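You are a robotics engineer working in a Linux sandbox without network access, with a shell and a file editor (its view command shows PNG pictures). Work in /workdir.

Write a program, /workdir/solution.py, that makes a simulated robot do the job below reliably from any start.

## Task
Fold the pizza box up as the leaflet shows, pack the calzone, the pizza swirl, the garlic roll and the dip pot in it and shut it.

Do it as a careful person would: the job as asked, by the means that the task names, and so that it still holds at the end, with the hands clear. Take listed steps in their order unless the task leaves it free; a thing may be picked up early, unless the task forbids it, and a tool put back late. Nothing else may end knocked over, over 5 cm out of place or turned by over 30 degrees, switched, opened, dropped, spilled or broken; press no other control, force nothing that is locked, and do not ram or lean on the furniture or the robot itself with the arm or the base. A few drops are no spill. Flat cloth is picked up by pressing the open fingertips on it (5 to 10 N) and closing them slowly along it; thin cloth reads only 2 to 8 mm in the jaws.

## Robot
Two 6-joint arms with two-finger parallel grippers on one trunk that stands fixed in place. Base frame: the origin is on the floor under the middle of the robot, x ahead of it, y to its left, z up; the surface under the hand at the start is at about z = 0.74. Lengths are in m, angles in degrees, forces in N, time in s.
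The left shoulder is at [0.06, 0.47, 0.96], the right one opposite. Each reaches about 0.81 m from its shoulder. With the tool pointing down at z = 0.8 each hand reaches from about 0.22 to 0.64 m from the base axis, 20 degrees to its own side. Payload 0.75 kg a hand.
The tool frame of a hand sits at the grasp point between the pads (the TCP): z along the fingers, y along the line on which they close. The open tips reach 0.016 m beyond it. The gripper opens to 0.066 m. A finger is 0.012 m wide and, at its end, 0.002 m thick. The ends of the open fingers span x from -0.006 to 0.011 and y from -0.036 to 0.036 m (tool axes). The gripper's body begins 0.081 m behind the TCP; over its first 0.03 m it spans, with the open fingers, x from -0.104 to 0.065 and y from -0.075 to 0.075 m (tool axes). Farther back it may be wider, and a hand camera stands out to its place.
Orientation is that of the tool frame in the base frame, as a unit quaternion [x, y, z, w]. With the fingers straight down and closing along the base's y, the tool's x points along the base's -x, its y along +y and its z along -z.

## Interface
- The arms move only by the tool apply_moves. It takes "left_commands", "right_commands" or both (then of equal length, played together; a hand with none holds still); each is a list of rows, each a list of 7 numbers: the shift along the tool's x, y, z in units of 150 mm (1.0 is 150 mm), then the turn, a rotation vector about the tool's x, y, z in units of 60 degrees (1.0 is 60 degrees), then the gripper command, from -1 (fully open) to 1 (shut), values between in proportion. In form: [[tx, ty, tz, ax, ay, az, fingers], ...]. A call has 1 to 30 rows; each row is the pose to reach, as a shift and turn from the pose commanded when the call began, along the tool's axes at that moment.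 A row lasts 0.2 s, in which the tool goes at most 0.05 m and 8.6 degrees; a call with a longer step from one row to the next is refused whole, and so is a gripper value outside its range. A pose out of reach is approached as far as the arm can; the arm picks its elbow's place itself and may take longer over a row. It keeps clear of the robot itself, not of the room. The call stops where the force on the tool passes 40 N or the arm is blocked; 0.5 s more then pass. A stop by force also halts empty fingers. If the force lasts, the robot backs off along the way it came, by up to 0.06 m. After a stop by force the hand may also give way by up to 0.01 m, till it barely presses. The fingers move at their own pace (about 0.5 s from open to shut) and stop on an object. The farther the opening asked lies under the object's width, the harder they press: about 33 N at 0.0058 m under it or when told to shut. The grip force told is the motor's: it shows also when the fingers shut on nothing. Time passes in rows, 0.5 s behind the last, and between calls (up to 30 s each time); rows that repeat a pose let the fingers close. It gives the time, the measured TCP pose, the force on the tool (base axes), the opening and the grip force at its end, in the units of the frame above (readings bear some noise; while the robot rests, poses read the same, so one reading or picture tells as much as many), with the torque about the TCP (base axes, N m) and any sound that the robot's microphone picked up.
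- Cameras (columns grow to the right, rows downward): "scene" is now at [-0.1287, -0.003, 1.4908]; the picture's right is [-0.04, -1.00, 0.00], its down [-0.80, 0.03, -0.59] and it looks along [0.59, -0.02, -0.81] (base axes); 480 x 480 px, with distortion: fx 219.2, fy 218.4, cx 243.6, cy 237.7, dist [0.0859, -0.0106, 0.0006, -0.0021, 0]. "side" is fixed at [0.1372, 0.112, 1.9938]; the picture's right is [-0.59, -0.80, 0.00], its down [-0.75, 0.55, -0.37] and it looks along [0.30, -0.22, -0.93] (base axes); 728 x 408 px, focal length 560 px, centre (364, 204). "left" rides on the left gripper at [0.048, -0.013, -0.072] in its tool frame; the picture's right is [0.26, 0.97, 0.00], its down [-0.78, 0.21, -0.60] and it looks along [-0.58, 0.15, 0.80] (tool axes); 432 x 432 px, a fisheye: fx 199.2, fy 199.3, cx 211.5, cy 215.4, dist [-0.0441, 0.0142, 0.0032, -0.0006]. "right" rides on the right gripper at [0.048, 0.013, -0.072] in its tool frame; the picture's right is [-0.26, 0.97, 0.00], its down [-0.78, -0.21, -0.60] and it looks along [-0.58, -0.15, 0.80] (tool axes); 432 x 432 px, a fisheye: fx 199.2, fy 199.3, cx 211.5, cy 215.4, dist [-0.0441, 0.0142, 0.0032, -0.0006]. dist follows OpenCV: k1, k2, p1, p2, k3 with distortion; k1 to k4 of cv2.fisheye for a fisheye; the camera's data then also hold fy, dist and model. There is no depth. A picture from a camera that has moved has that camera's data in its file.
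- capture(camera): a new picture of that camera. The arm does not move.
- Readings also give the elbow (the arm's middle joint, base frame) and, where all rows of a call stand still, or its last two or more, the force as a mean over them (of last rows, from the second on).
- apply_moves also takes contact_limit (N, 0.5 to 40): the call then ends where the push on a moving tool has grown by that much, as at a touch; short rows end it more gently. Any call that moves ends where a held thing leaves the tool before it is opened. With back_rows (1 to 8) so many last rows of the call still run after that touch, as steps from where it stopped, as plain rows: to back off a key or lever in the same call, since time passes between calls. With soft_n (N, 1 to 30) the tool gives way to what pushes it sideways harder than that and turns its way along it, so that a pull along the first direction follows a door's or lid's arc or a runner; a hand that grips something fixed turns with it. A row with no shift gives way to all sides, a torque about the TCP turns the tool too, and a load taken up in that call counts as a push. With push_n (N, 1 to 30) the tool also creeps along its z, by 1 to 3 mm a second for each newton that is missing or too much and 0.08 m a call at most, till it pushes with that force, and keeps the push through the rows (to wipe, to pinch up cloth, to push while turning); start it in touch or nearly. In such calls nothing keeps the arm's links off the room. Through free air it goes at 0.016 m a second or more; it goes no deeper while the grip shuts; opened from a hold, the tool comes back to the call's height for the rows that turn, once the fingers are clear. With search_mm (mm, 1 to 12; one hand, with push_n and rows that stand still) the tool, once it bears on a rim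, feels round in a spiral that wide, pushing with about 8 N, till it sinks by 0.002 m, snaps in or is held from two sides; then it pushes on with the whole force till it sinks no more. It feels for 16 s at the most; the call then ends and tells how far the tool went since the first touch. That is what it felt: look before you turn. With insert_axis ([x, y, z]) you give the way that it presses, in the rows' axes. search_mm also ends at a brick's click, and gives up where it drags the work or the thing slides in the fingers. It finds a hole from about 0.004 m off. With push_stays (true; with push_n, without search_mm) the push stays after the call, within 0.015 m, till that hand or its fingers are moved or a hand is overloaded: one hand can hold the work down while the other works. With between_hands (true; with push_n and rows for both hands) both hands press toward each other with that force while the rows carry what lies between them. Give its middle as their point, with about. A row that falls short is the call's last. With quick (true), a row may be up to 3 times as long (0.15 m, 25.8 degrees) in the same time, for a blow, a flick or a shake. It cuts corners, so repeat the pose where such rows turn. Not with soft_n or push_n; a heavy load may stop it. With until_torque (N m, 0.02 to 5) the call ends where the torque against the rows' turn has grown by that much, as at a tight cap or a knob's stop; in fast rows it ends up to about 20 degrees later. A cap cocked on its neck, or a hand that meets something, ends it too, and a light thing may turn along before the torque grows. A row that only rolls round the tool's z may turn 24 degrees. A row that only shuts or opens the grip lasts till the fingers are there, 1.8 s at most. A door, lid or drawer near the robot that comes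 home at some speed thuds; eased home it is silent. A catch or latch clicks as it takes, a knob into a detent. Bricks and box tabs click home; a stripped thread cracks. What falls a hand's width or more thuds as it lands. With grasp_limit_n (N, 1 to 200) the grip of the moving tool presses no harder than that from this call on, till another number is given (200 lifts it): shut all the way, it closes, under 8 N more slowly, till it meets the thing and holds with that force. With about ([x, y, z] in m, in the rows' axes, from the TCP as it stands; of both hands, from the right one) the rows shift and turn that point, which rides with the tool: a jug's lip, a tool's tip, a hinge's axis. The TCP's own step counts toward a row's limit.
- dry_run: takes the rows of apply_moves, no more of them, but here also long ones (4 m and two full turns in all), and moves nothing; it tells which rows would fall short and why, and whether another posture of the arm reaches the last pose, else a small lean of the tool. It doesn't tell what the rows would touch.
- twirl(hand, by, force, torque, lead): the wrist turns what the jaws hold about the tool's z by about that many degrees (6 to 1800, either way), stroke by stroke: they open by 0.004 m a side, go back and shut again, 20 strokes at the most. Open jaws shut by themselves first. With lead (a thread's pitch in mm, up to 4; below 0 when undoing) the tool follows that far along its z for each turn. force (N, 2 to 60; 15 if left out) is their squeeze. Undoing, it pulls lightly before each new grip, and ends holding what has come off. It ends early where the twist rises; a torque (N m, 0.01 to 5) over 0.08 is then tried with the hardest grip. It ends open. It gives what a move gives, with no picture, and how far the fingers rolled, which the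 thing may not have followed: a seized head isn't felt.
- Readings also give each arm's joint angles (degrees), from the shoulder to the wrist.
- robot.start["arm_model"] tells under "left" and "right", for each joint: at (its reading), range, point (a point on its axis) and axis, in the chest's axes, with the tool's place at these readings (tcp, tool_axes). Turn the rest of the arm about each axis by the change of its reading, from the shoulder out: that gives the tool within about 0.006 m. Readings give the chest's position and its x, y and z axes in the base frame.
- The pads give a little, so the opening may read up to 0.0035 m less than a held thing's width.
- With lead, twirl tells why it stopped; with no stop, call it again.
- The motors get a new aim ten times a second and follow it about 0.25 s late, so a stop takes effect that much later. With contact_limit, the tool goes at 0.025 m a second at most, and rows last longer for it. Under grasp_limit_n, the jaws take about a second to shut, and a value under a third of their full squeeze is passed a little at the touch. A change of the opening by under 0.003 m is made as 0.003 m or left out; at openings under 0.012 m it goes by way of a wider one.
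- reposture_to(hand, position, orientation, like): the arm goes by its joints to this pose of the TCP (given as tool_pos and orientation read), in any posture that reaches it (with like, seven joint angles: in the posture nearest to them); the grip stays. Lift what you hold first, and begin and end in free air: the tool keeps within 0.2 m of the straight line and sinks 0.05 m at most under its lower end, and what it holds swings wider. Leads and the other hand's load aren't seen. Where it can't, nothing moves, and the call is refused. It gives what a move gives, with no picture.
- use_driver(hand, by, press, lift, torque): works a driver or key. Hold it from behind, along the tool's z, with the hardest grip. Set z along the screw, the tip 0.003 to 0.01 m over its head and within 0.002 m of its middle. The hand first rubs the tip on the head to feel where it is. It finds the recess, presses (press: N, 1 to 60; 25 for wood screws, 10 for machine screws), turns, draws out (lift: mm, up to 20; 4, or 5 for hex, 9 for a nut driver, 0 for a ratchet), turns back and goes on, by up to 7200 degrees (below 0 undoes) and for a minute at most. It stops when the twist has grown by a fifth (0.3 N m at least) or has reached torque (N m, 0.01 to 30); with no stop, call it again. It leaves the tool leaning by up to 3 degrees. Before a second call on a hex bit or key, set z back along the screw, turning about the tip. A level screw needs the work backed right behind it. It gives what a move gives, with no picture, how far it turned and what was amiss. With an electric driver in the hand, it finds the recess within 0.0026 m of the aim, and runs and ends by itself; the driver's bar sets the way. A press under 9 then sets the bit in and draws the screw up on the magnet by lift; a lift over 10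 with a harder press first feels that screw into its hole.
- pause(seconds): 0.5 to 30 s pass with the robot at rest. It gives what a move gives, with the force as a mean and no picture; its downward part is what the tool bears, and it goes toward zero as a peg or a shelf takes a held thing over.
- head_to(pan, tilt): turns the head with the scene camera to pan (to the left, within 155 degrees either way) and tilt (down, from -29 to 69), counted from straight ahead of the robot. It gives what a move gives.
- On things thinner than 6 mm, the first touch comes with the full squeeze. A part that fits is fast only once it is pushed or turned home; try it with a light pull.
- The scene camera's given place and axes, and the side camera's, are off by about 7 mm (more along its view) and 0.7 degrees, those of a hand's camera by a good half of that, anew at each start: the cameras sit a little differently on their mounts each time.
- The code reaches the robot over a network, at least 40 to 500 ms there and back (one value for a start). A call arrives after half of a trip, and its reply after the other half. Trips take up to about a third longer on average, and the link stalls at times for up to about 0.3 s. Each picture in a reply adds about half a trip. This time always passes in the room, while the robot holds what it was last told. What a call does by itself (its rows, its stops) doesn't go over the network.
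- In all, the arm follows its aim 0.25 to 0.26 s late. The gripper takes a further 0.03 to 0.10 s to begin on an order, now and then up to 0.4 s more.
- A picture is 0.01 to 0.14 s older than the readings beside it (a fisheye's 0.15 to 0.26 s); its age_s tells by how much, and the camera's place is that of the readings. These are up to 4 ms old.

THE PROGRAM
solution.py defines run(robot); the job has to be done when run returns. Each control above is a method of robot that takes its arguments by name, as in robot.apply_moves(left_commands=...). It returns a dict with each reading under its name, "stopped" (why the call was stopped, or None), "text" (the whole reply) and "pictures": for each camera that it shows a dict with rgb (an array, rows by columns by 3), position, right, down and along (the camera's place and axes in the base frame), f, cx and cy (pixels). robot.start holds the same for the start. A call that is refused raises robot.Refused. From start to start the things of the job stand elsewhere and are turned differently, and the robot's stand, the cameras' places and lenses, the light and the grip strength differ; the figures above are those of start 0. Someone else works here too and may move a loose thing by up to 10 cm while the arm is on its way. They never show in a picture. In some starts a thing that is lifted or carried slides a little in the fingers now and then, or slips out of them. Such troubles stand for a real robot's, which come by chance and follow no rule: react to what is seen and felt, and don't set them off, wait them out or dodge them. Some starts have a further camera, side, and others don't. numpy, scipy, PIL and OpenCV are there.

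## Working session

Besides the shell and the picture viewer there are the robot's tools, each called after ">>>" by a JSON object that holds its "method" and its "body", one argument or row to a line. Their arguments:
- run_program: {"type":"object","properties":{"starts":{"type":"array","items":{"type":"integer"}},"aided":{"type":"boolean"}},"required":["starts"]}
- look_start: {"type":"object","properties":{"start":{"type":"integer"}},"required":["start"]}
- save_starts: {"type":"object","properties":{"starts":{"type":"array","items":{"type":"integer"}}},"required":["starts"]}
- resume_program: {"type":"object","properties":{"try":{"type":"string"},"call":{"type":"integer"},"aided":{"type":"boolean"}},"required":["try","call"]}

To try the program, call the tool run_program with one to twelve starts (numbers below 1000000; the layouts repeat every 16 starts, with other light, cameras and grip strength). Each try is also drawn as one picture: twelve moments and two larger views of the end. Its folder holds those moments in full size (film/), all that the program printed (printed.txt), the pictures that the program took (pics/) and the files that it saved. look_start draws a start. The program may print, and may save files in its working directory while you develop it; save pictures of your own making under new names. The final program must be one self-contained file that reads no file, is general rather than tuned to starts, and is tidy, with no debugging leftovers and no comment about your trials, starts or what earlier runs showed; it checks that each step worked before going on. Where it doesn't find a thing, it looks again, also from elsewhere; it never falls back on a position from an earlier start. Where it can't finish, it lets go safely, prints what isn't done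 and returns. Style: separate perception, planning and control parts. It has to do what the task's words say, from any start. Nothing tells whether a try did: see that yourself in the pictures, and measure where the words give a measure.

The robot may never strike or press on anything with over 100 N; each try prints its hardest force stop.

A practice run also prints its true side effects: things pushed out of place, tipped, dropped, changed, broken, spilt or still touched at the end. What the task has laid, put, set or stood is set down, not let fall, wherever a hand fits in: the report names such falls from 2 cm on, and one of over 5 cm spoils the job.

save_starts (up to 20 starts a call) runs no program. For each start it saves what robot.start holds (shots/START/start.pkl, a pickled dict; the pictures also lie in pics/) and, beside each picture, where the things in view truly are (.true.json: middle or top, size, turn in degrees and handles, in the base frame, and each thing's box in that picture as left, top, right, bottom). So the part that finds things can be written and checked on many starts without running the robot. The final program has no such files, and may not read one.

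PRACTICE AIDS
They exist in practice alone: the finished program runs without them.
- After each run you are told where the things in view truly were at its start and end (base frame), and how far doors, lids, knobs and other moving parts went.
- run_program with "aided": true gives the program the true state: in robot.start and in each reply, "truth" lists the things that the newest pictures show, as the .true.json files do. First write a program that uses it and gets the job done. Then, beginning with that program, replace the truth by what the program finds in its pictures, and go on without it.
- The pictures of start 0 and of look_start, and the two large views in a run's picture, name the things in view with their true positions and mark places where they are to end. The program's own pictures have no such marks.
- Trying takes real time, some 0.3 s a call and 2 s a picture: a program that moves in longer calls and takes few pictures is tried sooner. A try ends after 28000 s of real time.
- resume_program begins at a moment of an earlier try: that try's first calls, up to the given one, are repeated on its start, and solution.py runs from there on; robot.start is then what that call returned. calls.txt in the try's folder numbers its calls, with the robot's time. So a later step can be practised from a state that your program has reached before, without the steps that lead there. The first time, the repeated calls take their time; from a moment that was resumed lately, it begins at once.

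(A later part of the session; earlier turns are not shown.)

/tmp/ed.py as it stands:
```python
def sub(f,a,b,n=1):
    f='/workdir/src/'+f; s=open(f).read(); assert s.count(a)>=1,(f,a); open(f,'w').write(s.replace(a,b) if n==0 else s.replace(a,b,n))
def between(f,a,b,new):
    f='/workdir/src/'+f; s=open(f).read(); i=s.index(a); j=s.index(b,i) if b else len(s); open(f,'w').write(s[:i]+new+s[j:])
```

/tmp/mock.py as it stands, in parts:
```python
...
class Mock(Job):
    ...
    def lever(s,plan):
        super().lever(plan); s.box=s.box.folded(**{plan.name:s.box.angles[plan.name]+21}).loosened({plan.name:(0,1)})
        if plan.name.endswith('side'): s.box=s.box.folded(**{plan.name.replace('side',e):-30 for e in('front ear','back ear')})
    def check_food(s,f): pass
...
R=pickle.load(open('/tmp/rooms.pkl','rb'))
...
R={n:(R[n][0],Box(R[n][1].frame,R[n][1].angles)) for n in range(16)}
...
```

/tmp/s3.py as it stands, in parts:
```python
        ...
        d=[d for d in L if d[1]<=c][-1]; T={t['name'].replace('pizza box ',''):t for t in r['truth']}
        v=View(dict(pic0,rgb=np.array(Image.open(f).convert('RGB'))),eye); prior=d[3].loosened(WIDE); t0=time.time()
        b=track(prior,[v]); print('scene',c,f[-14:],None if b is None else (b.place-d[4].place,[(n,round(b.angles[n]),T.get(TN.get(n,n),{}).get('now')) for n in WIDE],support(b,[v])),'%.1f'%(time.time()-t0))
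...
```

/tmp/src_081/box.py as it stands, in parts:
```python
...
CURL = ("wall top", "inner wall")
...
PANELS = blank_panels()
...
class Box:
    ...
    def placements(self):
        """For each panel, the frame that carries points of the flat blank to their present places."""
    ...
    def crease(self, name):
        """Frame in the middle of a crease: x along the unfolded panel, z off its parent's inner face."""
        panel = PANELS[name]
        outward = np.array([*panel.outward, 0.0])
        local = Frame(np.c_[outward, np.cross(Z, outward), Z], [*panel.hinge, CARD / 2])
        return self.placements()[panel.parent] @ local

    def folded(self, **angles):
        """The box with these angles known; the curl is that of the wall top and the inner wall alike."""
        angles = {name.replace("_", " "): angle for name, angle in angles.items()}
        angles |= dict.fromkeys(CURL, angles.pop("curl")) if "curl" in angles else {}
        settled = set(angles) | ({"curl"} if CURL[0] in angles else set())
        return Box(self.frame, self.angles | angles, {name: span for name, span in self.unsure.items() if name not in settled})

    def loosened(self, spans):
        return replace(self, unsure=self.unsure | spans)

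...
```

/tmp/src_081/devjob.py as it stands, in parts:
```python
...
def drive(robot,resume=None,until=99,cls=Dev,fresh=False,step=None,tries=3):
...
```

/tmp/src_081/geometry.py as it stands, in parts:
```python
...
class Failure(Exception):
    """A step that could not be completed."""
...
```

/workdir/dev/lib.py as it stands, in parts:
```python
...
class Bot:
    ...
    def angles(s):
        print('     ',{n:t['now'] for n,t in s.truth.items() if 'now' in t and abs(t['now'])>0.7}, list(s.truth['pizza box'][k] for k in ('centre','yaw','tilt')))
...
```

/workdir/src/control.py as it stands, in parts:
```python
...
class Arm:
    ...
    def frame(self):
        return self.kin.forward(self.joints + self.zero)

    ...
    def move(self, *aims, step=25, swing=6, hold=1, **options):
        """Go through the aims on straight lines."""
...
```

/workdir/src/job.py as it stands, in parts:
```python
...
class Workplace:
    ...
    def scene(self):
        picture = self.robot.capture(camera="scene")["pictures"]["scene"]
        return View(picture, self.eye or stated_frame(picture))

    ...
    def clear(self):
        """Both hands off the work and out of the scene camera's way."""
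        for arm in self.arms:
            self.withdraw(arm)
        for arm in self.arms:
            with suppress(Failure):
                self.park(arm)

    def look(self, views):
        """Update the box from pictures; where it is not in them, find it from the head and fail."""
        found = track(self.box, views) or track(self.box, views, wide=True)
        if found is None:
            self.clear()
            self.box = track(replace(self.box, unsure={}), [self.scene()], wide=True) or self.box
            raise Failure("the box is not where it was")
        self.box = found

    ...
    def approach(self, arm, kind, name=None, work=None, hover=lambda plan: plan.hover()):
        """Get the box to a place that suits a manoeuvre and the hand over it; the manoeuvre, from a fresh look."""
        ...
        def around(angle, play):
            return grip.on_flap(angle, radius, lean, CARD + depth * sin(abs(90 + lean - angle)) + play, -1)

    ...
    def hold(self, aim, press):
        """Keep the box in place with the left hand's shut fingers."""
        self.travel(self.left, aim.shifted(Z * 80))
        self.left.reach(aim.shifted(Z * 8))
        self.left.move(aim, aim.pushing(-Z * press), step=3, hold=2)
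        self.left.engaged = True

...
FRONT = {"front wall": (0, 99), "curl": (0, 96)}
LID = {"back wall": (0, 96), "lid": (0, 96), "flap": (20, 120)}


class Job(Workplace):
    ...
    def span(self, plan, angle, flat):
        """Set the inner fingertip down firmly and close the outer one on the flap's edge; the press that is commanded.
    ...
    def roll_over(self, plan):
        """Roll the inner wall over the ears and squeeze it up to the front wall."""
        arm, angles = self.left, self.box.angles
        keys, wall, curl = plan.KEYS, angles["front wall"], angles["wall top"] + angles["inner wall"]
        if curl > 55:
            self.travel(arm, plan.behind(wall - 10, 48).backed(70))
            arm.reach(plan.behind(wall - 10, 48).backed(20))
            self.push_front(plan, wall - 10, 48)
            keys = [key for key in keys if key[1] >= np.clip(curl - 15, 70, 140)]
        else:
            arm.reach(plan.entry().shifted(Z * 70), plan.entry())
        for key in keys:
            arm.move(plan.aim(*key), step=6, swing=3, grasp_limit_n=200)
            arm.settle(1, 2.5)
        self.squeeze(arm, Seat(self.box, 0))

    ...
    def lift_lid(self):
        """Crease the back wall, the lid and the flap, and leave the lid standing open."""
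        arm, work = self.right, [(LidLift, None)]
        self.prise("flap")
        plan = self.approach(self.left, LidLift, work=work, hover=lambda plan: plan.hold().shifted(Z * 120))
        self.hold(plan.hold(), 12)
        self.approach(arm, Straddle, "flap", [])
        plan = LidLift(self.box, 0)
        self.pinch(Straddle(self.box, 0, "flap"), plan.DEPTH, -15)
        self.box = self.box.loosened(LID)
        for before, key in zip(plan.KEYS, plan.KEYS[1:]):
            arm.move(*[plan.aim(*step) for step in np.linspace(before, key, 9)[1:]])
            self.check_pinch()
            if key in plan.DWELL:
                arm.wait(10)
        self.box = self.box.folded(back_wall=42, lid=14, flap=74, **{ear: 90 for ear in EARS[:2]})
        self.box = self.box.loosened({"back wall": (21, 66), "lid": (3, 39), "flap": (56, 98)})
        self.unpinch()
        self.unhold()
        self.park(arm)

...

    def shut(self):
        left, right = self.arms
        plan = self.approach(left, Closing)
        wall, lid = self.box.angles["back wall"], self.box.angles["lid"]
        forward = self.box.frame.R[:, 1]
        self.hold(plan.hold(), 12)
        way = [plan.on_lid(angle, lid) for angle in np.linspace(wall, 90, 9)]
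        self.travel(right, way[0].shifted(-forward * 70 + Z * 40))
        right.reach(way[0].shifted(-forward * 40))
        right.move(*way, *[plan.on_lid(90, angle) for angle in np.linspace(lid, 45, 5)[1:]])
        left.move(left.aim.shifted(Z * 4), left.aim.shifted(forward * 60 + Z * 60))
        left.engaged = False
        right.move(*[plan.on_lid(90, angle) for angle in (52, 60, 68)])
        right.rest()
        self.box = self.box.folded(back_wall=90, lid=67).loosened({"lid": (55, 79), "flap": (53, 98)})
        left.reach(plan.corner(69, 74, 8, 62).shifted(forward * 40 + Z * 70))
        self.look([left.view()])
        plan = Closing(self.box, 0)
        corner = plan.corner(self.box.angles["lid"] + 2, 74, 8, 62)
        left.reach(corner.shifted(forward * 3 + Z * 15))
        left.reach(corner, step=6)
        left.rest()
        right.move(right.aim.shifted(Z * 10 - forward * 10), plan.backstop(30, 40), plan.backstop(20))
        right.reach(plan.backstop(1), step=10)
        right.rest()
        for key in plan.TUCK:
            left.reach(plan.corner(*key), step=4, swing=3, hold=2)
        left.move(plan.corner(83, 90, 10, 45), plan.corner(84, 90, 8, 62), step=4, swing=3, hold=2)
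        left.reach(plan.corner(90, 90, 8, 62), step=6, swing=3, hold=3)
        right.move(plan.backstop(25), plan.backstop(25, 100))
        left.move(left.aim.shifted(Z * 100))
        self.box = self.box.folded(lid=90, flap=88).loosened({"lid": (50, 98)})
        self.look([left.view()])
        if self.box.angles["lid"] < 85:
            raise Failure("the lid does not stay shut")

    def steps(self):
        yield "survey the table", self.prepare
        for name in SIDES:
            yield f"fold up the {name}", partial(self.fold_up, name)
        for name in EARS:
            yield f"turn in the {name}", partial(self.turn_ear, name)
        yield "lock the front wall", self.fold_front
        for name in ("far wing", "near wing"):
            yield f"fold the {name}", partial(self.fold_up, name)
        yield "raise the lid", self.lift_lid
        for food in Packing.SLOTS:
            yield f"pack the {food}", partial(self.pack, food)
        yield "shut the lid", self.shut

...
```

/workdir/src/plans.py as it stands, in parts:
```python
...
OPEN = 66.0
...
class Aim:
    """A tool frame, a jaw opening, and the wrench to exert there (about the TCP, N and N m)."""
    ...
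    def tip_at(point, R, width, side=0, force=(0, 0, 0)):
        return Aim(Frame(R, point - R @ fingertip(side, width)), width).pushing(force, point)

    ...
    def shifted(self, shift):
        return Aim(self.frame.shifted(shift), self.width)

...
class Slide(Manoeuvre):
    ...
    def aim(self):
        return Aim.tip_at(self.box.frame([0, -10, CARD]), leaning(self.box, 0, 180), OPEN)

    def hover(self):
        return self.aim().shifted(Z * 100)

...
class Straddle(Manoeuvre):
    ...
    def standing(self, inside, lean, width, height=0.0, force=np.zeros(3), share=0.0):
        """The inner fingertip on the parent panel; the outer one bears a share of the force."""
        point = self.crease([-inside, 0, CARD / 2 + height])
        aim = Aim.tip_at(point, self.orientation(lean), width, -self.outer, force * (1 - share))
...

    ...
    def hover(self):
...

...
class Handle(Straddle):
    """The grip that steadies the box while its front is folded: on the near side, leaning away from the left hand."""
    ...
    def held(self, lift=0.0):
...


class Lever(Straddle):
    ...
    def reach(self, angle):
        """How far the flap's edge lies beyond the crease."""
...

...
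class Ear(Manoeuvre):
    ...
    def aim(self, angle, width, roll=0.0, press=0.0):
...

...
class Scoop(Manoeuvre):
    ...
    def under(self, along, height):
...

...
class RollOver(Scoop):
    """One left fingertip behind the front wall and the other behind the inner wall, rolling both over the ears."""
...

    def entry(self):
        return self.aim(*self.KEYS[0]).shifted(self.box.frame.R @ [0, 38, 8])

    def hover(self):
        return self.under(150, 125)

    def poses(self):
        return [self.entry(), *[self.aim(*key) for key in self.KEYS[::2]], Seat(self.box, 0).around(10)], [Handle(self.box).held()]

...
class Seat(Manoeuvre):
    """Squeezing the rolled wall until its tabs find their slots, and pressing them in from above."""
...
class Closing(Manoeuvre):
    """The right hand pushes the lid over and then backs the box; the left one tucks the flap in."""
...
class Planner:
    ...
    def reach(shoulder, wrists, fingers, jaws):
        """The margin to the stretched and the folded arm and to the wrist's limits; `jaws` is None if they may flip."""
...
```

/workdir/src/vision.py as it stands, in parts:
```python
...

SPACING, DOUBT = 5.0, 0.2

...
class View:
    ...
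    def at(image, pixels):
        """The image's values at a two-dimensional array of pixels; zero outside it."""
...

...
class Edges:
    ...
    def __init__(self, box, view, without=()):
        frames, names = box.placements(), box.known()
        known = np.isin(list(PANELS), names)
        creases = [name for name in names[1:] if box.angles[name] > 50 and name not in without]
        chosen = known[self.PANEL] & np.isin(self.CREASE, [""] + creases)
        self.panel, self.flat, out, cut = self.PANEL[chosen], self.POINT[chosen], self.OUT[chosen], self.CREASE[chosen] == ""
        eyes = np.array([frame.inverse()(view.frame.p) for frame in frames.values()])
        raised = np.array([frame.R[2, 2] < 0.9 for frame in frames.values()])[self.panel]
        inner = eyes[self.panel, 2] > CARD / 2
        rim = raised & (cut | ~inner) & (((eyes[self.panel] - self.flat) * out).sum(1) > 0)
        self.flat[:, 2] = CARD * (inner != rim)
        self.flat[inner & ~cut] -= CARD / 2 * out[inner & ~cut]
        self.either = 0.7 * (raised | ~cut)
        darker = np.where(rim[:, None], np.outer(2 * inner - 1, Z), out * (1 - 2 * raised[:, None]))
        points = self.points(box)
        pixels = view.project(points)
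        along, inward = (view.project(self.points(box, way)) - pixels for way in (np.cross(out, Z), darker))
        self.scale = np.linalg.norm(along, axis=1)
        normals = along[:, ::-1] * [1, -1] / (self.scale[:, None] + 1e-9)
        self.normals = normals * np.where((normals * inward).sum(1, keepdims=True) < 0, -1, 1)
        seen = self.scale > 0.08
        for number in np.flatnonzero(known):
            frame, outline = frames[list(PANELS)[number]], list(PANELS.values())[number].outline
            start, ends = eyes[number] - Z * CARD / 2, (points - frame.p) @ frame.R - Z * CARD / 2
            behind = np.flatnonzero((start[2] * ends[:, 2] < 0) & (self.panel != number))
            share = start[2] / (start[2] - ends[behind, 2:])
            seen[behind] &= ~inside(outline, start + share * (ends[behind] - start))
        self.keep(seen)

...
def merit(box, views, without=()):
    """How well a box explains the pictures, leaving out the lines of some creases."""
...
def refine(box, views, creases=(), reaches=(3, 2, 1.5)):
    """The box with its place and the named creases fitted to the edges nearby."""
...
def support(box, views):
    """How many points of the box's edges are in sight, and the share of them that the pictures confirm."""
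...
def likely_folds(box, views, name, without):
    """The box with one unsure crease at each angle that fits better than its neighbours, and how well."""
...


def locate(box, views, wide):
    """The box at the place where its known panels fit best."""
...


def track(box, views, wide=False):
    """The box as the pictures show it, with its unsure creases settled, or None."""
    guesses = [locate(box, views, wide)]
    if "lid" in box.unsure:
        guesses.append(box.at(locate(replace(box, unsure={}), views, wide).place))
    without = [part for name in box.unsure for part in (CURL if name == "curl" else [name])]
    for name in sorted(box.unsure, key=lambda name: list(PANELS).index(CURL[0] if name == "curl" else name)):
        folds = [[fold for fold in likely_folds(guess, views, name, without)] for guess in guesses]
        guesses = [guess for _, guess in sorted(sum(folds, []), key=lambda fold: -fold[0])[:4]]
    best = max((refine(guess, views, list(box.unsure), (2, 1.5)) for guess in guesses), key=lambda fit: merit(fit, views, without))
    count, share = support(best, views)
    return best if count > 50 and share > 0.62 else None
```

```bash
cd /workdir; cat > /tmp/e6.py <<'EOF'
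exec(open('/tmp/ed.py').read())
between('vision.py','def track(box','','''def track(box, views, wide=False):
    """The box as the pictures show it, with its unsure creases settled, or None.

    An unsure lid may hide the known panels, so the box is then also sought in the shape that it is believed to have.
    """
    believed = [locate(replace(box, unsure={}), views, wide)] if "lid" in box.unsure else []
    guesses = [locate(box, views, wide)] + [box.at(guess.place) for guess in believed]
    without = [part for name, span in box.unsure.items() if span[0] <= SHARP for part in (CURL if name == "curl" else [name])]
    for name in sorted(box.unsure, key=lambda name: list(PANELS).index(CURL[0] if name == "curl" else name)):
        folds = [fold for guess in guesses for fold in likely_folds(guess, views, name, without)]
        guesses = [guess for _, guess in sorted(folds, key=lambda fold: -fold[0])[:4]]
    fits = [refine(guess, views, list(box.unsure), (2, 1.5)) for guess in guesses + believed]
    best = max(fits, key=lambda fit: merit(fit, views, without))
    count, share = support(best, views)
    return best if count > 50 and share > 0.62 else None
''')
sub('vision.py','SPACING, DOUBT = 5.0, 0.2','SPACING, DOUBT, SHARP = 5.0, 0.2, 50.0')
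sub('vision.py','box.angles[name] > 50 and','box.angles[name] > SHARP and')
sub('job.py','''            self.box = track(replace(self.box, unsure={}), [self.scene()], wide=True) or self.box
''','''            self.box = self.box.at((track(self.box, [self.scene()], wide=True) or self.box).place)
''')
EOF
python /tmp/e6.py; sed -i 's/prior=d\[3\].loosened(WIDE)/prior=d[3].folded(back_wall=88,lid=92,flap=87).loosened(WIDE)/' /tmp/s3.py; python /tmp/s3.py 071_start0 071_start2 071_start5 | sed 's/np.float64//g'; sed -n '/^\(6[5-9][0-9]\|[7-9][0-9][0-9]\) /p' runs/071_start8/detail.txt | cut -c1-230
```

```text
071_start0 1081 (array([-1.9, -1.4, -0.2]), [('back wall', 35, 32), ('lid', 21, 21), ('flap', 74, 74)], (272, (0.8897058823529411)))
071_start0 1098 (array([-0.9, -1.7, -0.2]), [('back wall', 25, 30), ('lid', 29, 22), ('flap', 78, 74)], (594, (0.8602693602693603)))
071_start0 1260 (array([-0.1, -0.9, -0.1]), [('lid', 67, 67), ('flap', 76, 74)], (211, (0.8341232227488151)))
071_start0 1294 (array([-1. , -4. , -0.6]), [('lid', 93, 93)], (309, (0.7896440129449838)))
scene 1045 1115_scene.png None 1.4
071_start2 946 (array([-3.6,  3.1,  0.4]), [('back wall', 24, 42), ('lid', 15, 13), ('flap', 74, 73)], (212, (0.7405660377358491)))
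071_start2 962 (array([-3.7,  1.4,  0.2]), [('back wall', 41, 41), ('lid', 13, 14), ('flap', 72, 73)], (602, (0.7906976744186046)))
071_start2 1103 (array([-4.4,  2.6, -0.1]), [('lid', 67, 67), ('flap', 73, 73)], (232, (0.8318965517241379)))
071_start2 1131 (array([-3.9,  1.9,  0.4]), [('lid', 68, 69), ('flap', 73, 73)], (232, (0.896551724137931)))
071_start2 1168 None
071_start2 1196 (array([-3. ,  2.7,  0.4]), [('lid', 67, 94), ('flap', 88, 86)], (294, (0.6802721088435374)))
scene 1110 1176_scene.png (array([-6.5,  1.5, -0.1]), [('back wall', 49, 48.5), ('lid', 37, 37.5), ('flap', 69, 73.2)], (628, (0.9490445859872612))) 1.3
scene 1175 1241_scene.png (array([-2.9, -5.2,  0.1]), [('back wall', 95, 87.4), ('lid', 86, None), ('flap', 68, None)], (366, (0.9426229508196722))) 1.3
scene 1203 1269_scene.png (array([-4.3, -4.9,  0.4]), [('back wall', 95, 87.8), ('lid', 86, None), ('flap', 69, None)], (415, (0.9012048192771084))) 1.3
071_start5 1103 (array([4.7, 6.8, 0.5]), [('back wall', 51, 39), ('lid', 6, 18), ('flap', 74, 75)], (236, (0.7796610169491526)))
071_start5 1120 (array([4.5, 4.3, 0.5]), [('back wall', 39, 38), ('lid', 19, 18), ('flap', 79, 75)], (555, (0.8774774774774775)))
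071_start5 1261 (array([3.2, 5.6, 0.4]), [('lid', 69, 69), ('flap', 76, 75)], (245, (0.9387755102040817)))
071_start5 1298 (array([3.8, 2.8, 0.2]), [('lid', 91, 92)], (333, (0.7657657657657657)))
071_start5 1325 (array([4.3, 5.6, 0.7]), [('lid', 67, 92), ('flap', 88, 87)], (300, (0.7733333333333333)))
071_start5 1353 (array([3.5, 4.3, 1. ]), [('lid', 67, 92), ('flap', 88, 87)], (298, (0.7583892617449665)))
scene 1305 1375_scene.png (array([ 3.8, -8.7,  1.2]), [('back wall', 88, 87.4), ('lid', 93, None), ('flap', 52, None)], (371, (0.7493261455525606))) 1.4
scene 1332 1402_scene.png (array([2.6, 5.1, 0.1]), [('back wall', 85, 87.5), ('lid', 97, None), ('flap', 68, None)], (408, (0.8921568627450981))) 1.4
scene 1360 1430_scene.png (array([ 4. , -4.4,  0.6]), [('back wall', 95, 87.4), ('lid', 87, None), ('flap', 55, None)], (381, (0.821522309711286))) 1.5
654 t1165 look 1 at [ 331.  -274.    -8.5] moved [ 4.2 -0.8  0. ] err [-3.  -0.2  0.2] fFE -16(+1) 
670 t1196 look 1 at [ 328.  -275.    -9.5] moved [-0.  -0.8 -1.1] err [-1.7  0.   0.4] fFE 84(+0) 
670 t1196 fS=89 fFE=84 fBE=85 nS=89 nFE=84 nBE=86 box 328 -275 742 yaw -9 tilt 0
670 t1196 done turn in the far front ear
671 t1199 station Handle [ 326.3 -275.    -9.1] -> [ 387. -207.  -10.]
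675 t1207 look 1 at [ 328.  -275.    -9.5] moved [ 1.7 -0.  -0.4] err [-1.9  1.9 -0.1] 
690 t1228 look 1 at [ 391.  -208.   -10.7] moved [ 4.  -1.  -0.7] err [-1.4  1.   0.1] 
703 t1247 look 1 at [ 382. -236.   -6.] moved [ 2. -3.  0.] err [-3.   1.1  0. ] 
729 t1300 look 2 at [ 385. -237.   -6.] moved [ 6.  -2.1  0. ] err [-2.6  1.2 -0. ] FW 45(-1) WT 1(+1) IW 1(+1) 
732 t1307 look 1 at [ 385. -237.   -6.] moved [ 2.6 -1.2  0. ] err [-2.5  0.7 -0.1] 
746 t1328 look 1 at [ 376. -122.   -4.] moved [ 3. -2. -0.] err [-3.1 -0.1  0.3] 
761 STOP stopped in row 2 (left hand): the force on the tool passed its limit at 43 N (the readings are from after the 
761 t1350 FAIL lock the front wall the left arm stopped in row 2 (left hand): the force on the tool passed its limit at 43 N (the readings are from after the stop); the commanded pose is now the measured one ['fold_front', 'roll_o
774 t1381 look 2 at [ 380. -126.   -5.] moved [ 7.1 -3.9 -1.3] err [-2.5  2.4 -0. ] FW 50(-4) WT 10(+10) IW 24(-4) 
777 t1388 look 1 at [ 380. -126.   -5.] moved [ 2.5 -2.4  0. ] err [-2.   1.3  0.2] 
791 t1408 look 1 at [ 371. -122.   -2.] moved [ 4. -2.  0.] err [-2.5  1.7 -0.5] 
835 t1503 look 2 at [ 368.  -118.    -1.5] moved [-0.5  2.3  1. ] err [-4.   3.3  0.2] FW 52(-6) WT 12(+38) IW 82(-32) BAD
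835 t1503 station Handle [ 364.  -114.7   -1.3] -> [ 387. -133.   -8.]
838 t1509 look 1 at [ 368.  -118.    -1.5] moved [ 4.  -3.3 -0.2] err [-3.3  3.3 -0. ] 
854 t1530 look 1 at [ 392.  -136.    -8.2] moved [ 5.  -3.  -0.2] err [-2.2  1.3  0.3] 
867 t1549 look 1 at [ 369. -120.   -2.] moved [2. 0. 0.] err [-3.  -0.3  0.3] 
909 t1640 look 2 at [ 367.  -114.    -0.6] moved [1.  6.3 1. ] err [-3.8  2.7  0.1] FW 52(-12) WT 12(+43) IW 82(-27) BAD
909 t1640 station Handle [ 363.2 -111.3   -0.5] -> [ 387. -140.   -8.]
912 t1646 look 1 at [ 367.  -114.    -0.6] moved [ 3.8 -2.7 -0.1] err [-2.9  2.8 -0.1] 
923 t1663 look 1 at [ 391.  -140.    -2.2] moved [ 3.5  0.4 -1.5] err [-2.2  1.4  0.1] 
923 t1663 station Handle [ 388.8 -138.6   -2.1] -> [ 387. -140.   -8.]
926 t1666 look 1 at [ 391.  -140.    -2.2] moved [ 2.2 -1.4 -0.1] err [-3.   2.8  0.1] 
937 t1682 look 1 at [ 390.  -142.    -1.9] moved [ 4.1 -2.5  0.3] err [-2.7  1.8 -0.1] 
937 t1682 station Handle [ 387.3 -140.2   -2. ] -> [ 387. -140.   -8.]
940 t1686 look 1 at [ 390.  -142.    -1.9] moved [ 2.7 -1.8  0.1] err [-3.2  3.3 -0.2] 
951 t1702 look 1 at [ 389.  -142.    -1.9] moved [ 2.5 -3.   0.2] err [-1.8  1.3 -0.1] 
951 t1702 station Handle [ 387.2 -140.7   -1.9] -> [ 387. -140.   -8.]
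954 t1705 look 1 at [ 389.  -142.    -1.9] moved [ 1.8 -1.3  0.1] err [-2.3  3.1 -0.1] 
965 t1721 look 1 at [ 390.  -141.    -2.2] moved [ 3.4 -1.7 -0.3] err [-2.1  0.9  0.2] 
965 t1721 station Handle [ 387.9 -140.1   -2. ] -> [ 387. -140.   -8.]
968 t1724 look 1 at [ 390.  -141.    -2.2] moved [ 2.1 -0.9 -0.2] err [-3.   2.8  0.3] 
979 t1740 look 1 at [ 390.  -141.    -2.2] moved [ 3.6 -2.2 -0.3] err [-1.9  0.7  0.1] 
979 t1740 FAIL lock the front wall the box does not stay where it is needed ['fold_front', 'approach'] fS=90 fFE=89 fBE=85 FW=50 WT=12 IW=82 nS=90 nFE=90 nBE=86 box 390 -141 741 yaw -2 tilt 0
982 t1748 station Handle [ 388.1 -140.3   -2.1] -> [ 387. -140.   -8.]
985 t1754 look 1 at [ 390.  -141.    -2.2] moved [ 1.9 -0.7 -0.1] err [-2.3  2.6  0.1] 
996 t1769 look 1 at [ 390.  -141.    -2.2] moved [ 2.9 -2.2 -0.1] err [-1.7  1.2  0.1] 
996 t1769 station Handle [ 388.3 -139.8   -2.1] -> [ 387. -140.   -8.]
999 t1772 look 1 at [ 390.  -141.    -2.2] moved [ 1.7 -1.2 -0.1] err [-2.2  2.5  0.1] 
```

```bash
cd /workdir; cat dev/log.py; python dev/log.py 071_start8 746 830 2>&1 | cut -c1-210
```

```text
import sys,pickle; sys.path.insert(0,'/workdir/src')
from harness import *
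run,a,b=sys.argv[1],int(sys.argv[2]),int(sys.argv[3]); keys=sys.argv[4].split(',') if len(sys.argv)>4 else None
log=pickle.load(open(f'/workdir/runs/{run}/log.pkl','rb')); T={}; last={}; C={}
def rd(r,h): return Frame(Rotation.from_quat(r[h+'_orientation']).as_matrix(),1000*np.array(r[h+'_tool_pos']))
for c,n,k,r in log:
    for t in r.get('truth') or []: T[SHORT.get(t['name'].replace('pizza box ',''),t['name'])]=t
    for h in('left','right'):
        if h not in C: C[h]=rd(r,h)
        if h+'_commands' in k: w=np.array(k[h+'_commands'][-1]); C[h]=rd(r,h) if r.get('stopped') else C[h]@Frame(turn(60*w[3:6]),150*w[:3])
    if not a<=c<=b or n=='capture':continue
    h='left' if 'left_commands' in k else 'right' if 'right_commands' in k else None
    s=''
    if h:
        p=1000*np.array(r[h+'_tool_pos']); s='%s%d %d,%d,%d F%s w%.0f/%.0f'%(h[0],len(k[h+'_commands']),p[0],p[1],p[2]-740,','.join('%.0f'%v for v in r.get(h+'_mean force',r[h+'_ft_force'])),1000*r[h+'_grip_width'],r[h+'_finger_force'])
        s+=' c%d,%d,%d'%tuple(np.round(C[h].p-p))
    else: s=n+str(k.get('seconds',''))
    cur={q:round(t['now']) for q,t in T.items() if 'now' in t and (not keys or q in keys)}; t=T['pizza box']; cur['box']='%d,%d,%d,y%d,t%d'%(*[round(1000*v) for v in t['centre']],(t['yaw']+360)%360-180,t['tilt'])
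    print(c,s,*['%s=%s'%(q,v) for q,v in cur.items() if last.get(q,0)!=v],'STOP' if r.get('stopped') else ''); last=cur
747 l7 340,82,87 F1,-1,4 w0/17 c0,3,-7 fS=87 fFE=89 fBE=85 FW=44 WT=1 IW=1 nS=90 nFE=89 nBE=86 box=376,-121,741,y-4,t0 
748 l2 338,84,84 F-2,1,3 w0/17 c-3,1,-6 
749 l2 338,83,84 F-1,2,1 w0/17 c-2,-1,-2 
750 l8 343,37,93 F-4,10,10 w0/17 c-12,-5,-11 FW=34 WT=24 IW=27 box=379,-125,741,y-5,t0 
751 l2 341,43,79 F1,6,7 w0/18 c-17,-3,-13 FW=16 WT=26 IW=46 box=378,-124,742,y-5,t0 
752 l4 340,28,93 F-2,7,6 w19/0 c-12,-6,-7 FW=25 WT=23 IW=49 box=378,-124,741,y-5,t0 
753 l2 339,30,88 F5,1,6 w19/0 c-17,-3,-12 FW=19 IW=55 
754 l4 330,15,81 F-6,8,5 w50/0 c-3,-5,-2 FW=46 WT=11 IW=26 
755 l2 330,17,79 F-1,2,0 w50/0 c-1,1,-1 FW=44 WT=10 IW=25 
756 l5 329,-7,85 F-6,12,10 w55/0 c-4,-1,-9 FW=68 WT=11 IW=24 
757 l2 329,-8,85 F-3,5,15 w54/0 c-2,7,-17 FW=69 
758 l5 327,-27,87 F-8,15,17 w49/0 c-3,3,-21 fFE=106 FW=91 WT=12 IW=18 nFE=106 
759 l2 327,-28,87 F-9,16,29 w48/0 c-1,13,-37 fFE=115 FW=92 WT=15 IW=15 nS=89 nFE=115 box=378,-125,741,y-5,t0 
760 l4 331,-35,82 F-12,20,25 w54/14 c-4,5,-27 fFE=116 WT=11 IW=32 nS=90 nFE=116 box=380,-127,741,y-6,t0 
761 l2 332,-35,83 F-3,7,4 w54/14 c0,0,0 fFE=108 FW=91 IW=33 nFE=108 box=381,-128,741,y-6,t0 STOP
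762 l4 331,-37,86 F-2,4,3 w65/0 c0,2,-4 fFE=94 FW=88 IW=24 nFE=94 
763 l6 335,5,155 F7,-9,-6 w66/0 c3,3,8 FW=50 WT=10 box=380,-126,742,y-5,t0 
764 r4 284,-174,50 F-1,-0,-6 w18/0 c-5,0,-7 
765 r6 284,-195,136 F-1,0,-7 w18/0 c-4,2,-5 
766 l13 335,490,296 F7,-1,1 w66/0 c-1,3,4 
767 r18 334,-497,294 F-0,0,-4 w66/0 c5,3,3 
768 r30 396,-85,216 F-9,-10,-3 w66/0 c-10,9,-16 
769 r4 375,-23,189 F-10,-13,-3 w66/0 c-10,5,-17 
770 pause0.5 
772 r26 375,-20,188 F3,4,2 w66/0 c-11,3,-16 
773 pause0.5 
775 r17 276,-171,126 F5,8,-2 w66/0 c-9,-2,-10 
776 pause0.5 
778 r3 286,-188,81 F0,2,4 w24/0 c-11,-4,-15 
779 r2 282,-190,78 F0,0,2 w24/0 c-13,-2,-15 
780 r2 280,-188,76 F-4,-6,1 w24/0 c-10,2,-12 
781 r4 284,-176,47 F-4,-4,4 w24/0 c-10,1,-13 
782 r2 281,-175,45 F-2,-3,3 w24/0 c-12,-1,-14 
783 r2 282,-175,44 F0,1,3 w24/0 c-11,-5,-15 
784 r10 283,-175,45 F-6,-4,4 w2/23 c-8,-2,-13 box=382,-125,742,y-4,t0 
785 r3 276,-175,48 F6,6,-5 w2/23 c-13,-2,-9 nS=89 box=373,-122,743,y-2,t1 
786 r2 274,-177,48 F3,2,-1 w2/23 c-14,-3,-12 nS=90 box=370,-122,743,y-2,t1 
787 r2 275,-176,48 F2,1,0 w2/23 c-14,-4,-15 nS=89 box=371,-122,743,y-2,t1 
788 r4 275,-176,44 F1,-0,10 w2/23 c-18,-8,-19 nS=90 box=372,-122,741,y-2,t0 
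789 l14 322,16,162 F-5,8,1 w66/0 c2,-3,-1 box=371,-122,741,y-2,t0 
790 pause0.5 
792 l7 331,82,87 F1,0,5 w0/18 c-1,4,-7 
793 l2 329,83,85 F-1,0,3 w0/18 c-3,3,-7 
794 l8 323,36,83 F-5,7,3 w0/18 c0,-2,-2 
795 l2 324,39,79 F-1,-0,3 w0/18 c1,5,-6 
796 l4 322,25,89 F-3,6,4 w20/0 c-2,-2,-3 FW=58 
797 l2 323,29,84 F-0,0,2 w20/0 c0,4,-7 FW=55 
798 l4 322,15,81 F-6,8,3 w50/0 c-2,-3,-3 FW=70 IW=25 
799 l2 321,17,78 F-2,0,3 w50/0 c1,4,-5 FW=69 
800 l5 321,-4,78 F-3,7,2 w56/0 c-3,-3,-2 FW=82 WT=12 IW=29 
801 l2 320,-4,78 F4,-5,-5 w56/0 c1,0,7 FW=81 
802 l5 320,-21,71 F-6,9,4 w50/0 c-2,-1,-6 FW=88 WT=17 IW=38 
803 l2 320,-21,71 F1,-1,-3 w50/0 c3,0,7 
804 l4 321,-30,62 F-5,10,6 w50/1 c-1,1,-7 FW=91 WT=25 IW=52 
805 l2 321,-30,63 F5,-6,-3 w50/0 c2,1,4 WT=24 IW=50 
806 l7 320,-37,58 F-7,10,6 w45/1 c2,3,-8 WT=28 IW=73 
807 l2 320,-37,60 F5,-10,-1 w45/0 c6,3,4 WT=27 IW=71 
808 l6 320,-41,55 F-7,12,4 w42/0 c1,3,-7 IW=89 
809 l2 320,-44,56 F7,-13,-2 w42/0 c3,2,6 WT=25 IW=87 
810 l5 321,-43,50 F-7,15,5 w40/0 c0,3,-7 IW=103 
811 l2 321,-45,50 F7,-14,-2 w40/0 c2,2,6 FW=90 WT=24 IW=101 
812 l3 321,-43,40 F0,-2,7 w32/2 c0,7,-11 fFE=92 IW=116 
813 l2 321,-41,39 F8,-16,-1 w32/1 c-2,2,4 fFE=90 FW=89 IW=118 nFE=92 
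814 l4 319,-41,24 F-6,7,4 w36/1 c-2,2,-5 WT=21 IW=123 nFE=91 
815 l2 319,-42,22 F8,-19,-5 w36/1 c2,1,10 fFE=89 FW=88 IW=120 
816 l2 317,-43,26 F8,-19,-2 w36/7 c8,-1,16 FW=87 WT=20 IW=116 nS=91 box=370,-120,743,y-1,t1 
817 l2 317,-43,26 F4,-13,-1 w36/5 c9,-1,17 box=370,-120,744,y-1,t1 
818 l14 313,-34,21 F8,-23,-2 w26/22 c10,6,11 fFE=90 FW=90 IW=134 nS=90 nFE=90 box=367,-116,742,y-1,t0 
819 pause5 WT=19 IW=135 box=366,-115,742,y-1,t0 
820 pause5 WT=17 IW=136 
821 pause5 IW=137 box=366,-115,742,y-1,t1 
822 pause5 BW=1 WT=16 box=366,-115,743,y-1,t1 
823 l16 312,-33,20 F-4,1,13 w25/21 c4,17,-21 BW=0 box=366,-115,741,y-1,t0 
824 l21 312,-33,20 F-7,7,8 w25/8 c6,13,-12 
825 l5 320,-28,23 F7,-14,-5 w65/0 c4,-1,13 fFE=89 FW=54 WT=12 IW=82 nFE=89 box=368,-117,741,y-1,t0 
826 l5 320,-28,125 F-0,-1,-6 w65/0 c3,-2,15 FW=52 box=368,-118,741,y-1,t0 
827 r5 270,-176,41 F-1,-1,-1 w24/0 c-10,-4,-12 
828 r4 274,-197,102 F4,6,-4 w24/0 c-8,-3,-9 
829 l15 335,488,296 F8,0,2 w65/0 c0,2,4 fS=90 
830 r18 364,-20,175 F-8,-14,-3 w66/0 c-13,6,-17 
```

```bash
cd /workdir; cat > /tmp/e7.py <<'EOF'
exec(open('/tmp/ed.py').read())
between('plans.py','    def entry(self):','    def hover(self):\n        return self.under(150','''    def entry(self):
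        """The shut fingers in front of the inner wall's free edge, and then under it."""
        first, edge = self.aim(*self.KEYS[0]), self.box.placements()["inner wall"]([self.ACROSS, 201, 0])
        return [Aim.tip_at(edge + self.box.frame.R @ [0, ahead, -17], first.frame.R, 0) for ahead in (20, -8)]

''')
sub('plans.py','return [self.entry(), *[self.aim(*key) for key in self.KEYS[::2]], Seat(self.box, 0).around(10)], [Handle(self.box).held()]',
 '''entry = RollOver(self.box.folded(front_wall=45, curl=0), 0).entry()
        return [*entry, *[self.aim(*key) for key in self.KEYS[::2]], Seat(self.box, 0).around(10)], [Handle(self.box).held()]''')
sub('job.py','''            arm.reach(plan.entry().shifted(Z * 70), plan.entry())
''','''            before, under = plan.entry()
            arm.reach(before.shifted(Z * 80), before)
            arm.move(under, step=8)
            keys = [key for key in keys if key[0] > min(wall + 3, 74)]
''')
sub('job.py','''        self.approach(arm, Straddle, "flap", [])
''','''        self.approach(arm, Straddle, "flap", [], lambda plan: plan.standing(70, 0, OPEN, 110))
''')
sub('job.py','''    def shut(self):
        left, right = self.arms
        plan = self.approach(left, Closing)
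''','''    def lid_is_shut(self):
        """See from the head, with the hands out of the way, how far the lid is open."""
        self.clear()
        self.box = self.box.folded(back_wall=88, lid=92, flap=87).loosened(LID_AJAR)
        self.look([self.scene()])
        return self.box.angles["back wall"] + self.box.angles["lid"] > 173

    def shut(self):
        for _ in range(4):
            if "lid" not in self.box.unsure:
                self.close_lid()
            if self.lid_is_shut():
                return
        raise Failure("the lid does not stay shut")

    def close_lid(self):
        """Push the lid over, tuck its flap in behind the front wall and press it home."""
        left, right = self.arms
        plan = self.approach(left, Closing)
''')
sub('job.py','''        self.hold(plan.hold(), 12)
        way = [plan.on_lid''','''        self.hold(plan.hold(), 12)
        self.box = self.box.loosened(LID_AJAR)
        way = [plan.on_lid''')
sub('job.py','''        self.box = self.box.folded(back_wall=90, lid=67).loosened({"lid": (55, 79), "flap": (53, 98)})
''','''        self.box = self.box.folded(back_wall=90, lid=67, flap=74).loosened({"lid": (55, 79), "flap": (53, 98)})
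''')
sub('job.py','''        plan = Closing(self.box, 0)
        corner''','''        plan, self.box = Closing(self.box, 0), self.box.loosened(LID_AJAR)
        corner''')
between('job.py','''        self.box = self.box.folded(lid=90, flap=88).loosened({"lid": (50, 98)})''','    def steps(self):','\n')
sub('job.py','''LID = {"back wall": (0, 96), "lid": (0, 96), "flap": (20, 120)}
''','''LID = {"back wall": (0, 96), "lid": (0, 96), "flap": (20, 120)}
LID_AJAR = {"back wall": (24, 96), "lid": (2, 98), "flap": (53, 98)}
''')
EOF
python /tmp/e7.py; sed -n '/def lid_is_shut/,/def steps/p' src/job.py; cat > solution.py <<'EOF'
import sys; sys.path.insert(0,'/workdir/src')
from devjob import *
def run(robot): drive(robot)
EOF
cat /tmp/mock.py | head -60
```

```text
    def lid_is_shut(self):
        """See from the head, with the hands out of the way, how far the lid is open."""
        self.clear()
        self.box = self.box.folded(back_wall=88, lid=92, flap=87).loosened(LID_AJAR)
        self.look([self.scene()])
        return self.box.angles["back wall"] + self.box.angles["lid"] > 173

    def shut(self):
        for _ in range(4):
            if "lid" not in self.box.unsure:
                self.close_lid()
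            if self.lid_is_shut():
                return
        raise Failure("the lid does not stay shut")

    def close_lid(self):
        """Push the lid over, tuck its flap in behind the front wall and press it home."""
        left, right = self.arms
        plan = self.approach(left, Closing)
        wall, lid = self.box.angles["back wall"], self.box.angles["lid"]
        forward = self.box.frame.R[:, 1]
        self.hold(plan.hold(), 12)
        self.box = self.box.loosened(LID_AJAR)
        way = [plan.on_lid(angle, lid) for angle in np.linspace(wall, 90, 9)]
        self.travel(right, way[0].shifted(-forward * 70 + Z * 40))
        right.reach(way[0].shifted(-forward * 40))
        right.move(*way, *[plan.on_lid(90, angle) for angle in np.linspace(lid, 45, 5)[1:]])
        left.move(left.aim.shifted(Z * 4), left.aim.shifted(forward * 60 + Z * 60))
        left.engaged = False
        right.move(*[plan.on_lid(90, angle) for angle in (52, 60, 68)])
        right.rest()
        self.box = self.box.folded(back_wall=90, lid=67, flap=74).loosened({"lid": (55, 79), "flap": (53, 98)})
        left.reach(plan.corner(69, 74, 8, 62).shifted(forward * 40 + Z * 70))
        self.look([left.view()])
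        plan, self.box = Closing(self.box, 0), self.box.loosened(LID_AJAR)
        corner = plan.corner(self.box.angles["lid"] + 2, 74, 8, 62)
        left.reach(corner.shifted(forward * 3 + Z * 15))
        left.reach(corner, step=6)
        left.rest()
        right.move(right.aim.shifted(Z * 10 - forward * 10), plan.backstop(30, 40), plan.backstop(20))
        right.reach(plan.backstop(1), step=10)
        right.rest()
        for key in plan.TUCK:
            left.reach(plan.corner(*key), step=4, swing=3, hold=2)
        left.move(plan.corner(83, 90, 10, 45), plan.corner(84, 90, 8, 62), step=4, swing=3, hold=2)
        left.reach(plan.corner(90, 90, 8, 62), step=6, swing=3, hold=3)
        right.move(plan.backstop(25), plan.backstop(25, 100))
        left.move(left.aim.shifted(Z * 100))

    def steps(self):
import sys,pickle,os; sys.path.insert(0,'/workdir/src')
from devjob import *
os.chdir('/tmp')
class Fake:
    class Refused(Exception): pass
    def __init__(s,st):
        s.start=st; s.state={k:v for k,v in st.items() if k not in('pictures','truth')}; s.t=0; s.calls=0; s.clock=0; s.held={'left':None,'right':None}
        chest=Frame(p=1000*np.array(st['chest position'])); s.kin={h:Kinematics(st['arm_model'][h],chest) for h in('left','right')}
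    def apply_moves(s,**kw):
        s.calls+=1
        for h in('left','right'):
            rows=kw.get(h+'_commands')
            if not rows: continue
            assert len(rows)<=30
            f=Frame(Rotation.from_quat(s.state[h+'_orientation']).as_matrix(),1000*np.array(s.state[h+'_tool_pos'])); J=np.array(s.state[h+'_joint angles']); q=J[Kinematics.JOINTS]
            for r in rows:
                g=f@Frame(turn(60*np.array(r[3:6])),150*np.array(r[:3])); q,ok=s.kin[h].inverse(g,q)
                if not ok: print('  mock: row out of reach',h,g.p.round())
            s.clock+=0.2*len(rows)+0.7
            J[Kinematics.JOINTS]=q; w=(1-r[6])*33
            s.state={**s.state,h+'_orientation':Rotation.from_matrix(g.R).as_quat(),h+'_tool_pos':g.p/1000,h+'_joint angles':J,h+'_grip_width':max(w,3 if h=='right' else 45*getattr(s,'full',0))/1000,h+'_finger_force':30,h+'_ft_force':[0,0,22]}
        return {**s.state,'stopped':None,'text':''}
    def pause(s,seconds): s.clock+=seconds; return {**s.state,'stopped':None,'text':''}
Arm.view=lambda s: None
class Mock(Job):
    def prepare(s):
        s.room,s.box=s.given; s.planner=Planner(s.room,[a.shoulder for a in s.arms])
        for a in s.arms: a.fly(s.parking(a))
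        for a in s.arms:
            for aim in calibration_poses(a,s.box,s.room): s.travel(a,aim)
            s.park(a)
    def look(s,views): s.robot.clock+=1; s.looks+=len(views); s.box=replace(s.box,unsure={})
    def lever(s,plan):
        super().lever(plan); s.box=s.box.folded(**{plan.name:s.box.angles[plan.name]+21}).loosened({plan.name:(0,1)})
        if plan.name.endswith('side'): s.box=s.box.folded(**{plan.name.replace('side',e):-30 for e in('front ear','back ear')})
    def check_food(s,f): pass
    def seat_tabs(s,a): super().seat_tabs(a); s.left.clicks+=2
    def scoop(s,p,h): super().scoop(p,h); s.box=s.box.folded(front_wall=46).loosened(FRONT)
    def see_food(s,view,middle,reach):
        P={f:(Packing(s.box,0).slot(f) if f in s.done else s.room.board_frame@Frame(turn(Z*(-84)),[-120+80*k,0,0])) for k,f in enumerate(FOODS)}
        seen={f:p for f,p in P.items() if norm((p.p-middle)[:2])<reach}; s.food|=seen; return seen
    def carry_food(s,plan,goal):
        s.robot.full=True; r=super().carry_food(plan,goal); s.robot.full=False; s.done.add(list(FOODS)[len(s.done)]); return r
    def station(s,work):
        if s.better_place(work) is not None: s.moves+=work[0][0].__name__[:2]+' '
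        super().station(work)
R=pickle.load(open('/tmp/rooms.pkl','rb'))
R[5][0].leaflet=Line(np.array([630,-260.]),turn(Z*6)[:2,0]); R[10][0].leaflet=Line(np.array([520,-300.]),turn(Z*5)[:2,0])
R={n:(R[n][0],Box(R[n][1].frame,R[n][1].angles)) for n in range(16)}
for n in (list(map(int,sys.argv[1:])) or range(16)):
    st=pickle.load(open(f'/workdir/shots/{n}/start.pkl','rb')); f=Fake(st); j=Mock(f); j.given=R[n]; j.looks=0; j.done=set(); j.moves=''; t0=time.time()
    for label,step in j.steps():
        try: step()
        except Failure as e: print(n,'FAIL',label,e,j.box.place.round(),[x.name+':%d'%x.lineno for x in traceback.extract_tb(e.__traceback__)][1:4]); break
    print(n,'calls',f.calls,'sim %.0f'%f.clock,'looks',j.looks,'moves',j.moves,'cpu %.0f'%(time.time()-t0))
```

```bash
cd /workdir; python - <<'EOF'
s=open('/tmp/mock.py').read()
s=s.replace("h+'_ft_force':[0,0,22]}","h+'_ft_force':[0,0,22],h+'_torque':[0,0,0]}")
s=s.replace("    def check_food(s,f): pass","    def scene(s): return None\n    def check_food(s,f): pass")
s=s.replace("    def lever(s,plan):\n        super().lever(plan);","    def lever(s,plan):\n        Arm.contact_force=lambda a:np.array([0,0,26.])+plan.crease.R[:,0]*5; super().lever(plan);")
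open('/tmp/mock.py','w').write(s)
EOF
cp /tmp/mock.py dev/mock.py; (OMP_NUM_THREADS=1 python /tmp/mock.py 0 1 2 3 4 5 6 7 > /tmp/mk0.txt 2>&1 &  OMP_NUM_THREADS=1 python /tmp/mock.py 8 9 10 11 12 13 14 15 > /tmp/mk1.txt 2>&1; wait); cat /tmp/mk0.txt /tmp/mk1.txt | cut -c1-200 | uniq | head -60
```

```text
0 calls 785 sim 1758 looks 96 moves Le Ea Ea Se Le Le Li Pa Cl  cpu 16
1 calls 725 sim 1633 looks 92 moves Le Ea Le Li Pa  cpu 11
2 calls 742 sim 1668 looks 93 moves Ea Ea Le Le Li Pa  cpu 11
3 calls 758 sim 1693 looks 94 moves Le Ea Ea Ha Le Li Pa  cpu 14
4 calls 773 sim 1713 looks 95 moves Le Ea Ea Ha Le Le Li Pa  cpu 12
5 calls 731 sim 1643 looks 92 moves Ea Le Le Li Pa  cpu 11
6 calls 760 sim 1689 looks 94 moves Ea Ea Ha Le Le Li Pa  cpu 11
7 calls 718 sim 1618 looks 91 moves Ea Le Li Pa  cpu 10
8 calls 759 sim 1708 looks 94 moves Le Ea Ha Le Le Li Pa  cpu 15
9 calls 743 sim 1668 looks 93 moves Ea Ea Le Le Li Pa  cpu 11
10 calls 803 sim 1786 looks 98 moves Le Le Ea Ea Ha Le Le Le Li Pa Cl  cpu 19
11 calls 771 sim 1729 looks 96 moves Le Le Ea Ea Ha Le Le Li Pa  cpu 12
12 calls 753 sim 1680 looks 94 moves Ea Ea Ha Le Le Li Pa  cpu 15
13 calls 767 sim 1717 looks 95 moves Le Ea Ea Ha Le Le Li Pa  cpu 15
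14 calls 753 sim 1686 looks 94 moves Ea Ea Ha Le Le Li Pa  cpu 10
15 calls 786 sim 1749 looks 96 moves Le Ea Ea Ha Ha Le Le Li Pa  cpu 17
```

```bash
cd /workdir; head -24 src/geometry.py; cat > dev/build.py <<'EOF'
import re,sys
parts=[]
for n in 'geometry box vision calib room food plans control job'.split():
    s=open(f'/workdir/src/{n}.py').read()
    s=re.sub(r'^from (geometry|box|vision|calib|room|food|plans|control) import \*\n+','',s,flags=re.M)
    parts.append(s.strip('\n'))
out=sys.argv[1] if len(sys.argv)>1 else '/workdir/solution.py'
open(out,'w').write('\n\n\n'.join(parts)+'\n'); print(out,sum(p.count('\n') for p in parts),'lines')
EOF
python dev/build.py /tmp/built.py; python -m pyflakes /tmp/built.py 2>&1 | head; python -c "
import runpy; runpy.run_path('/tmp/built.py')"
```

```text
import math
import re
from contextlib import suppress
from dataclasses import dataclass, field, replace
from functools import partial
from itertools import product

import cv2
import numpy as np
from scipy.ndimage import maximum_filter
from scipy.spatial import cKDTree
from scipy.spatial.transform import Rotation

# ---------------------------------------------------------------------------
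# Geometry. Lengths are in millimetres, angles in degrees, forces in newtons.
# ---------------------------------------------------------------------------

X, Y, Z = np.eye(3)
TABLE = 740.0


class Failure(Exception):
    """A step that could not be completed."""

/tmp/built.py 2327 lines
python3.13: No module named pyflakes
```

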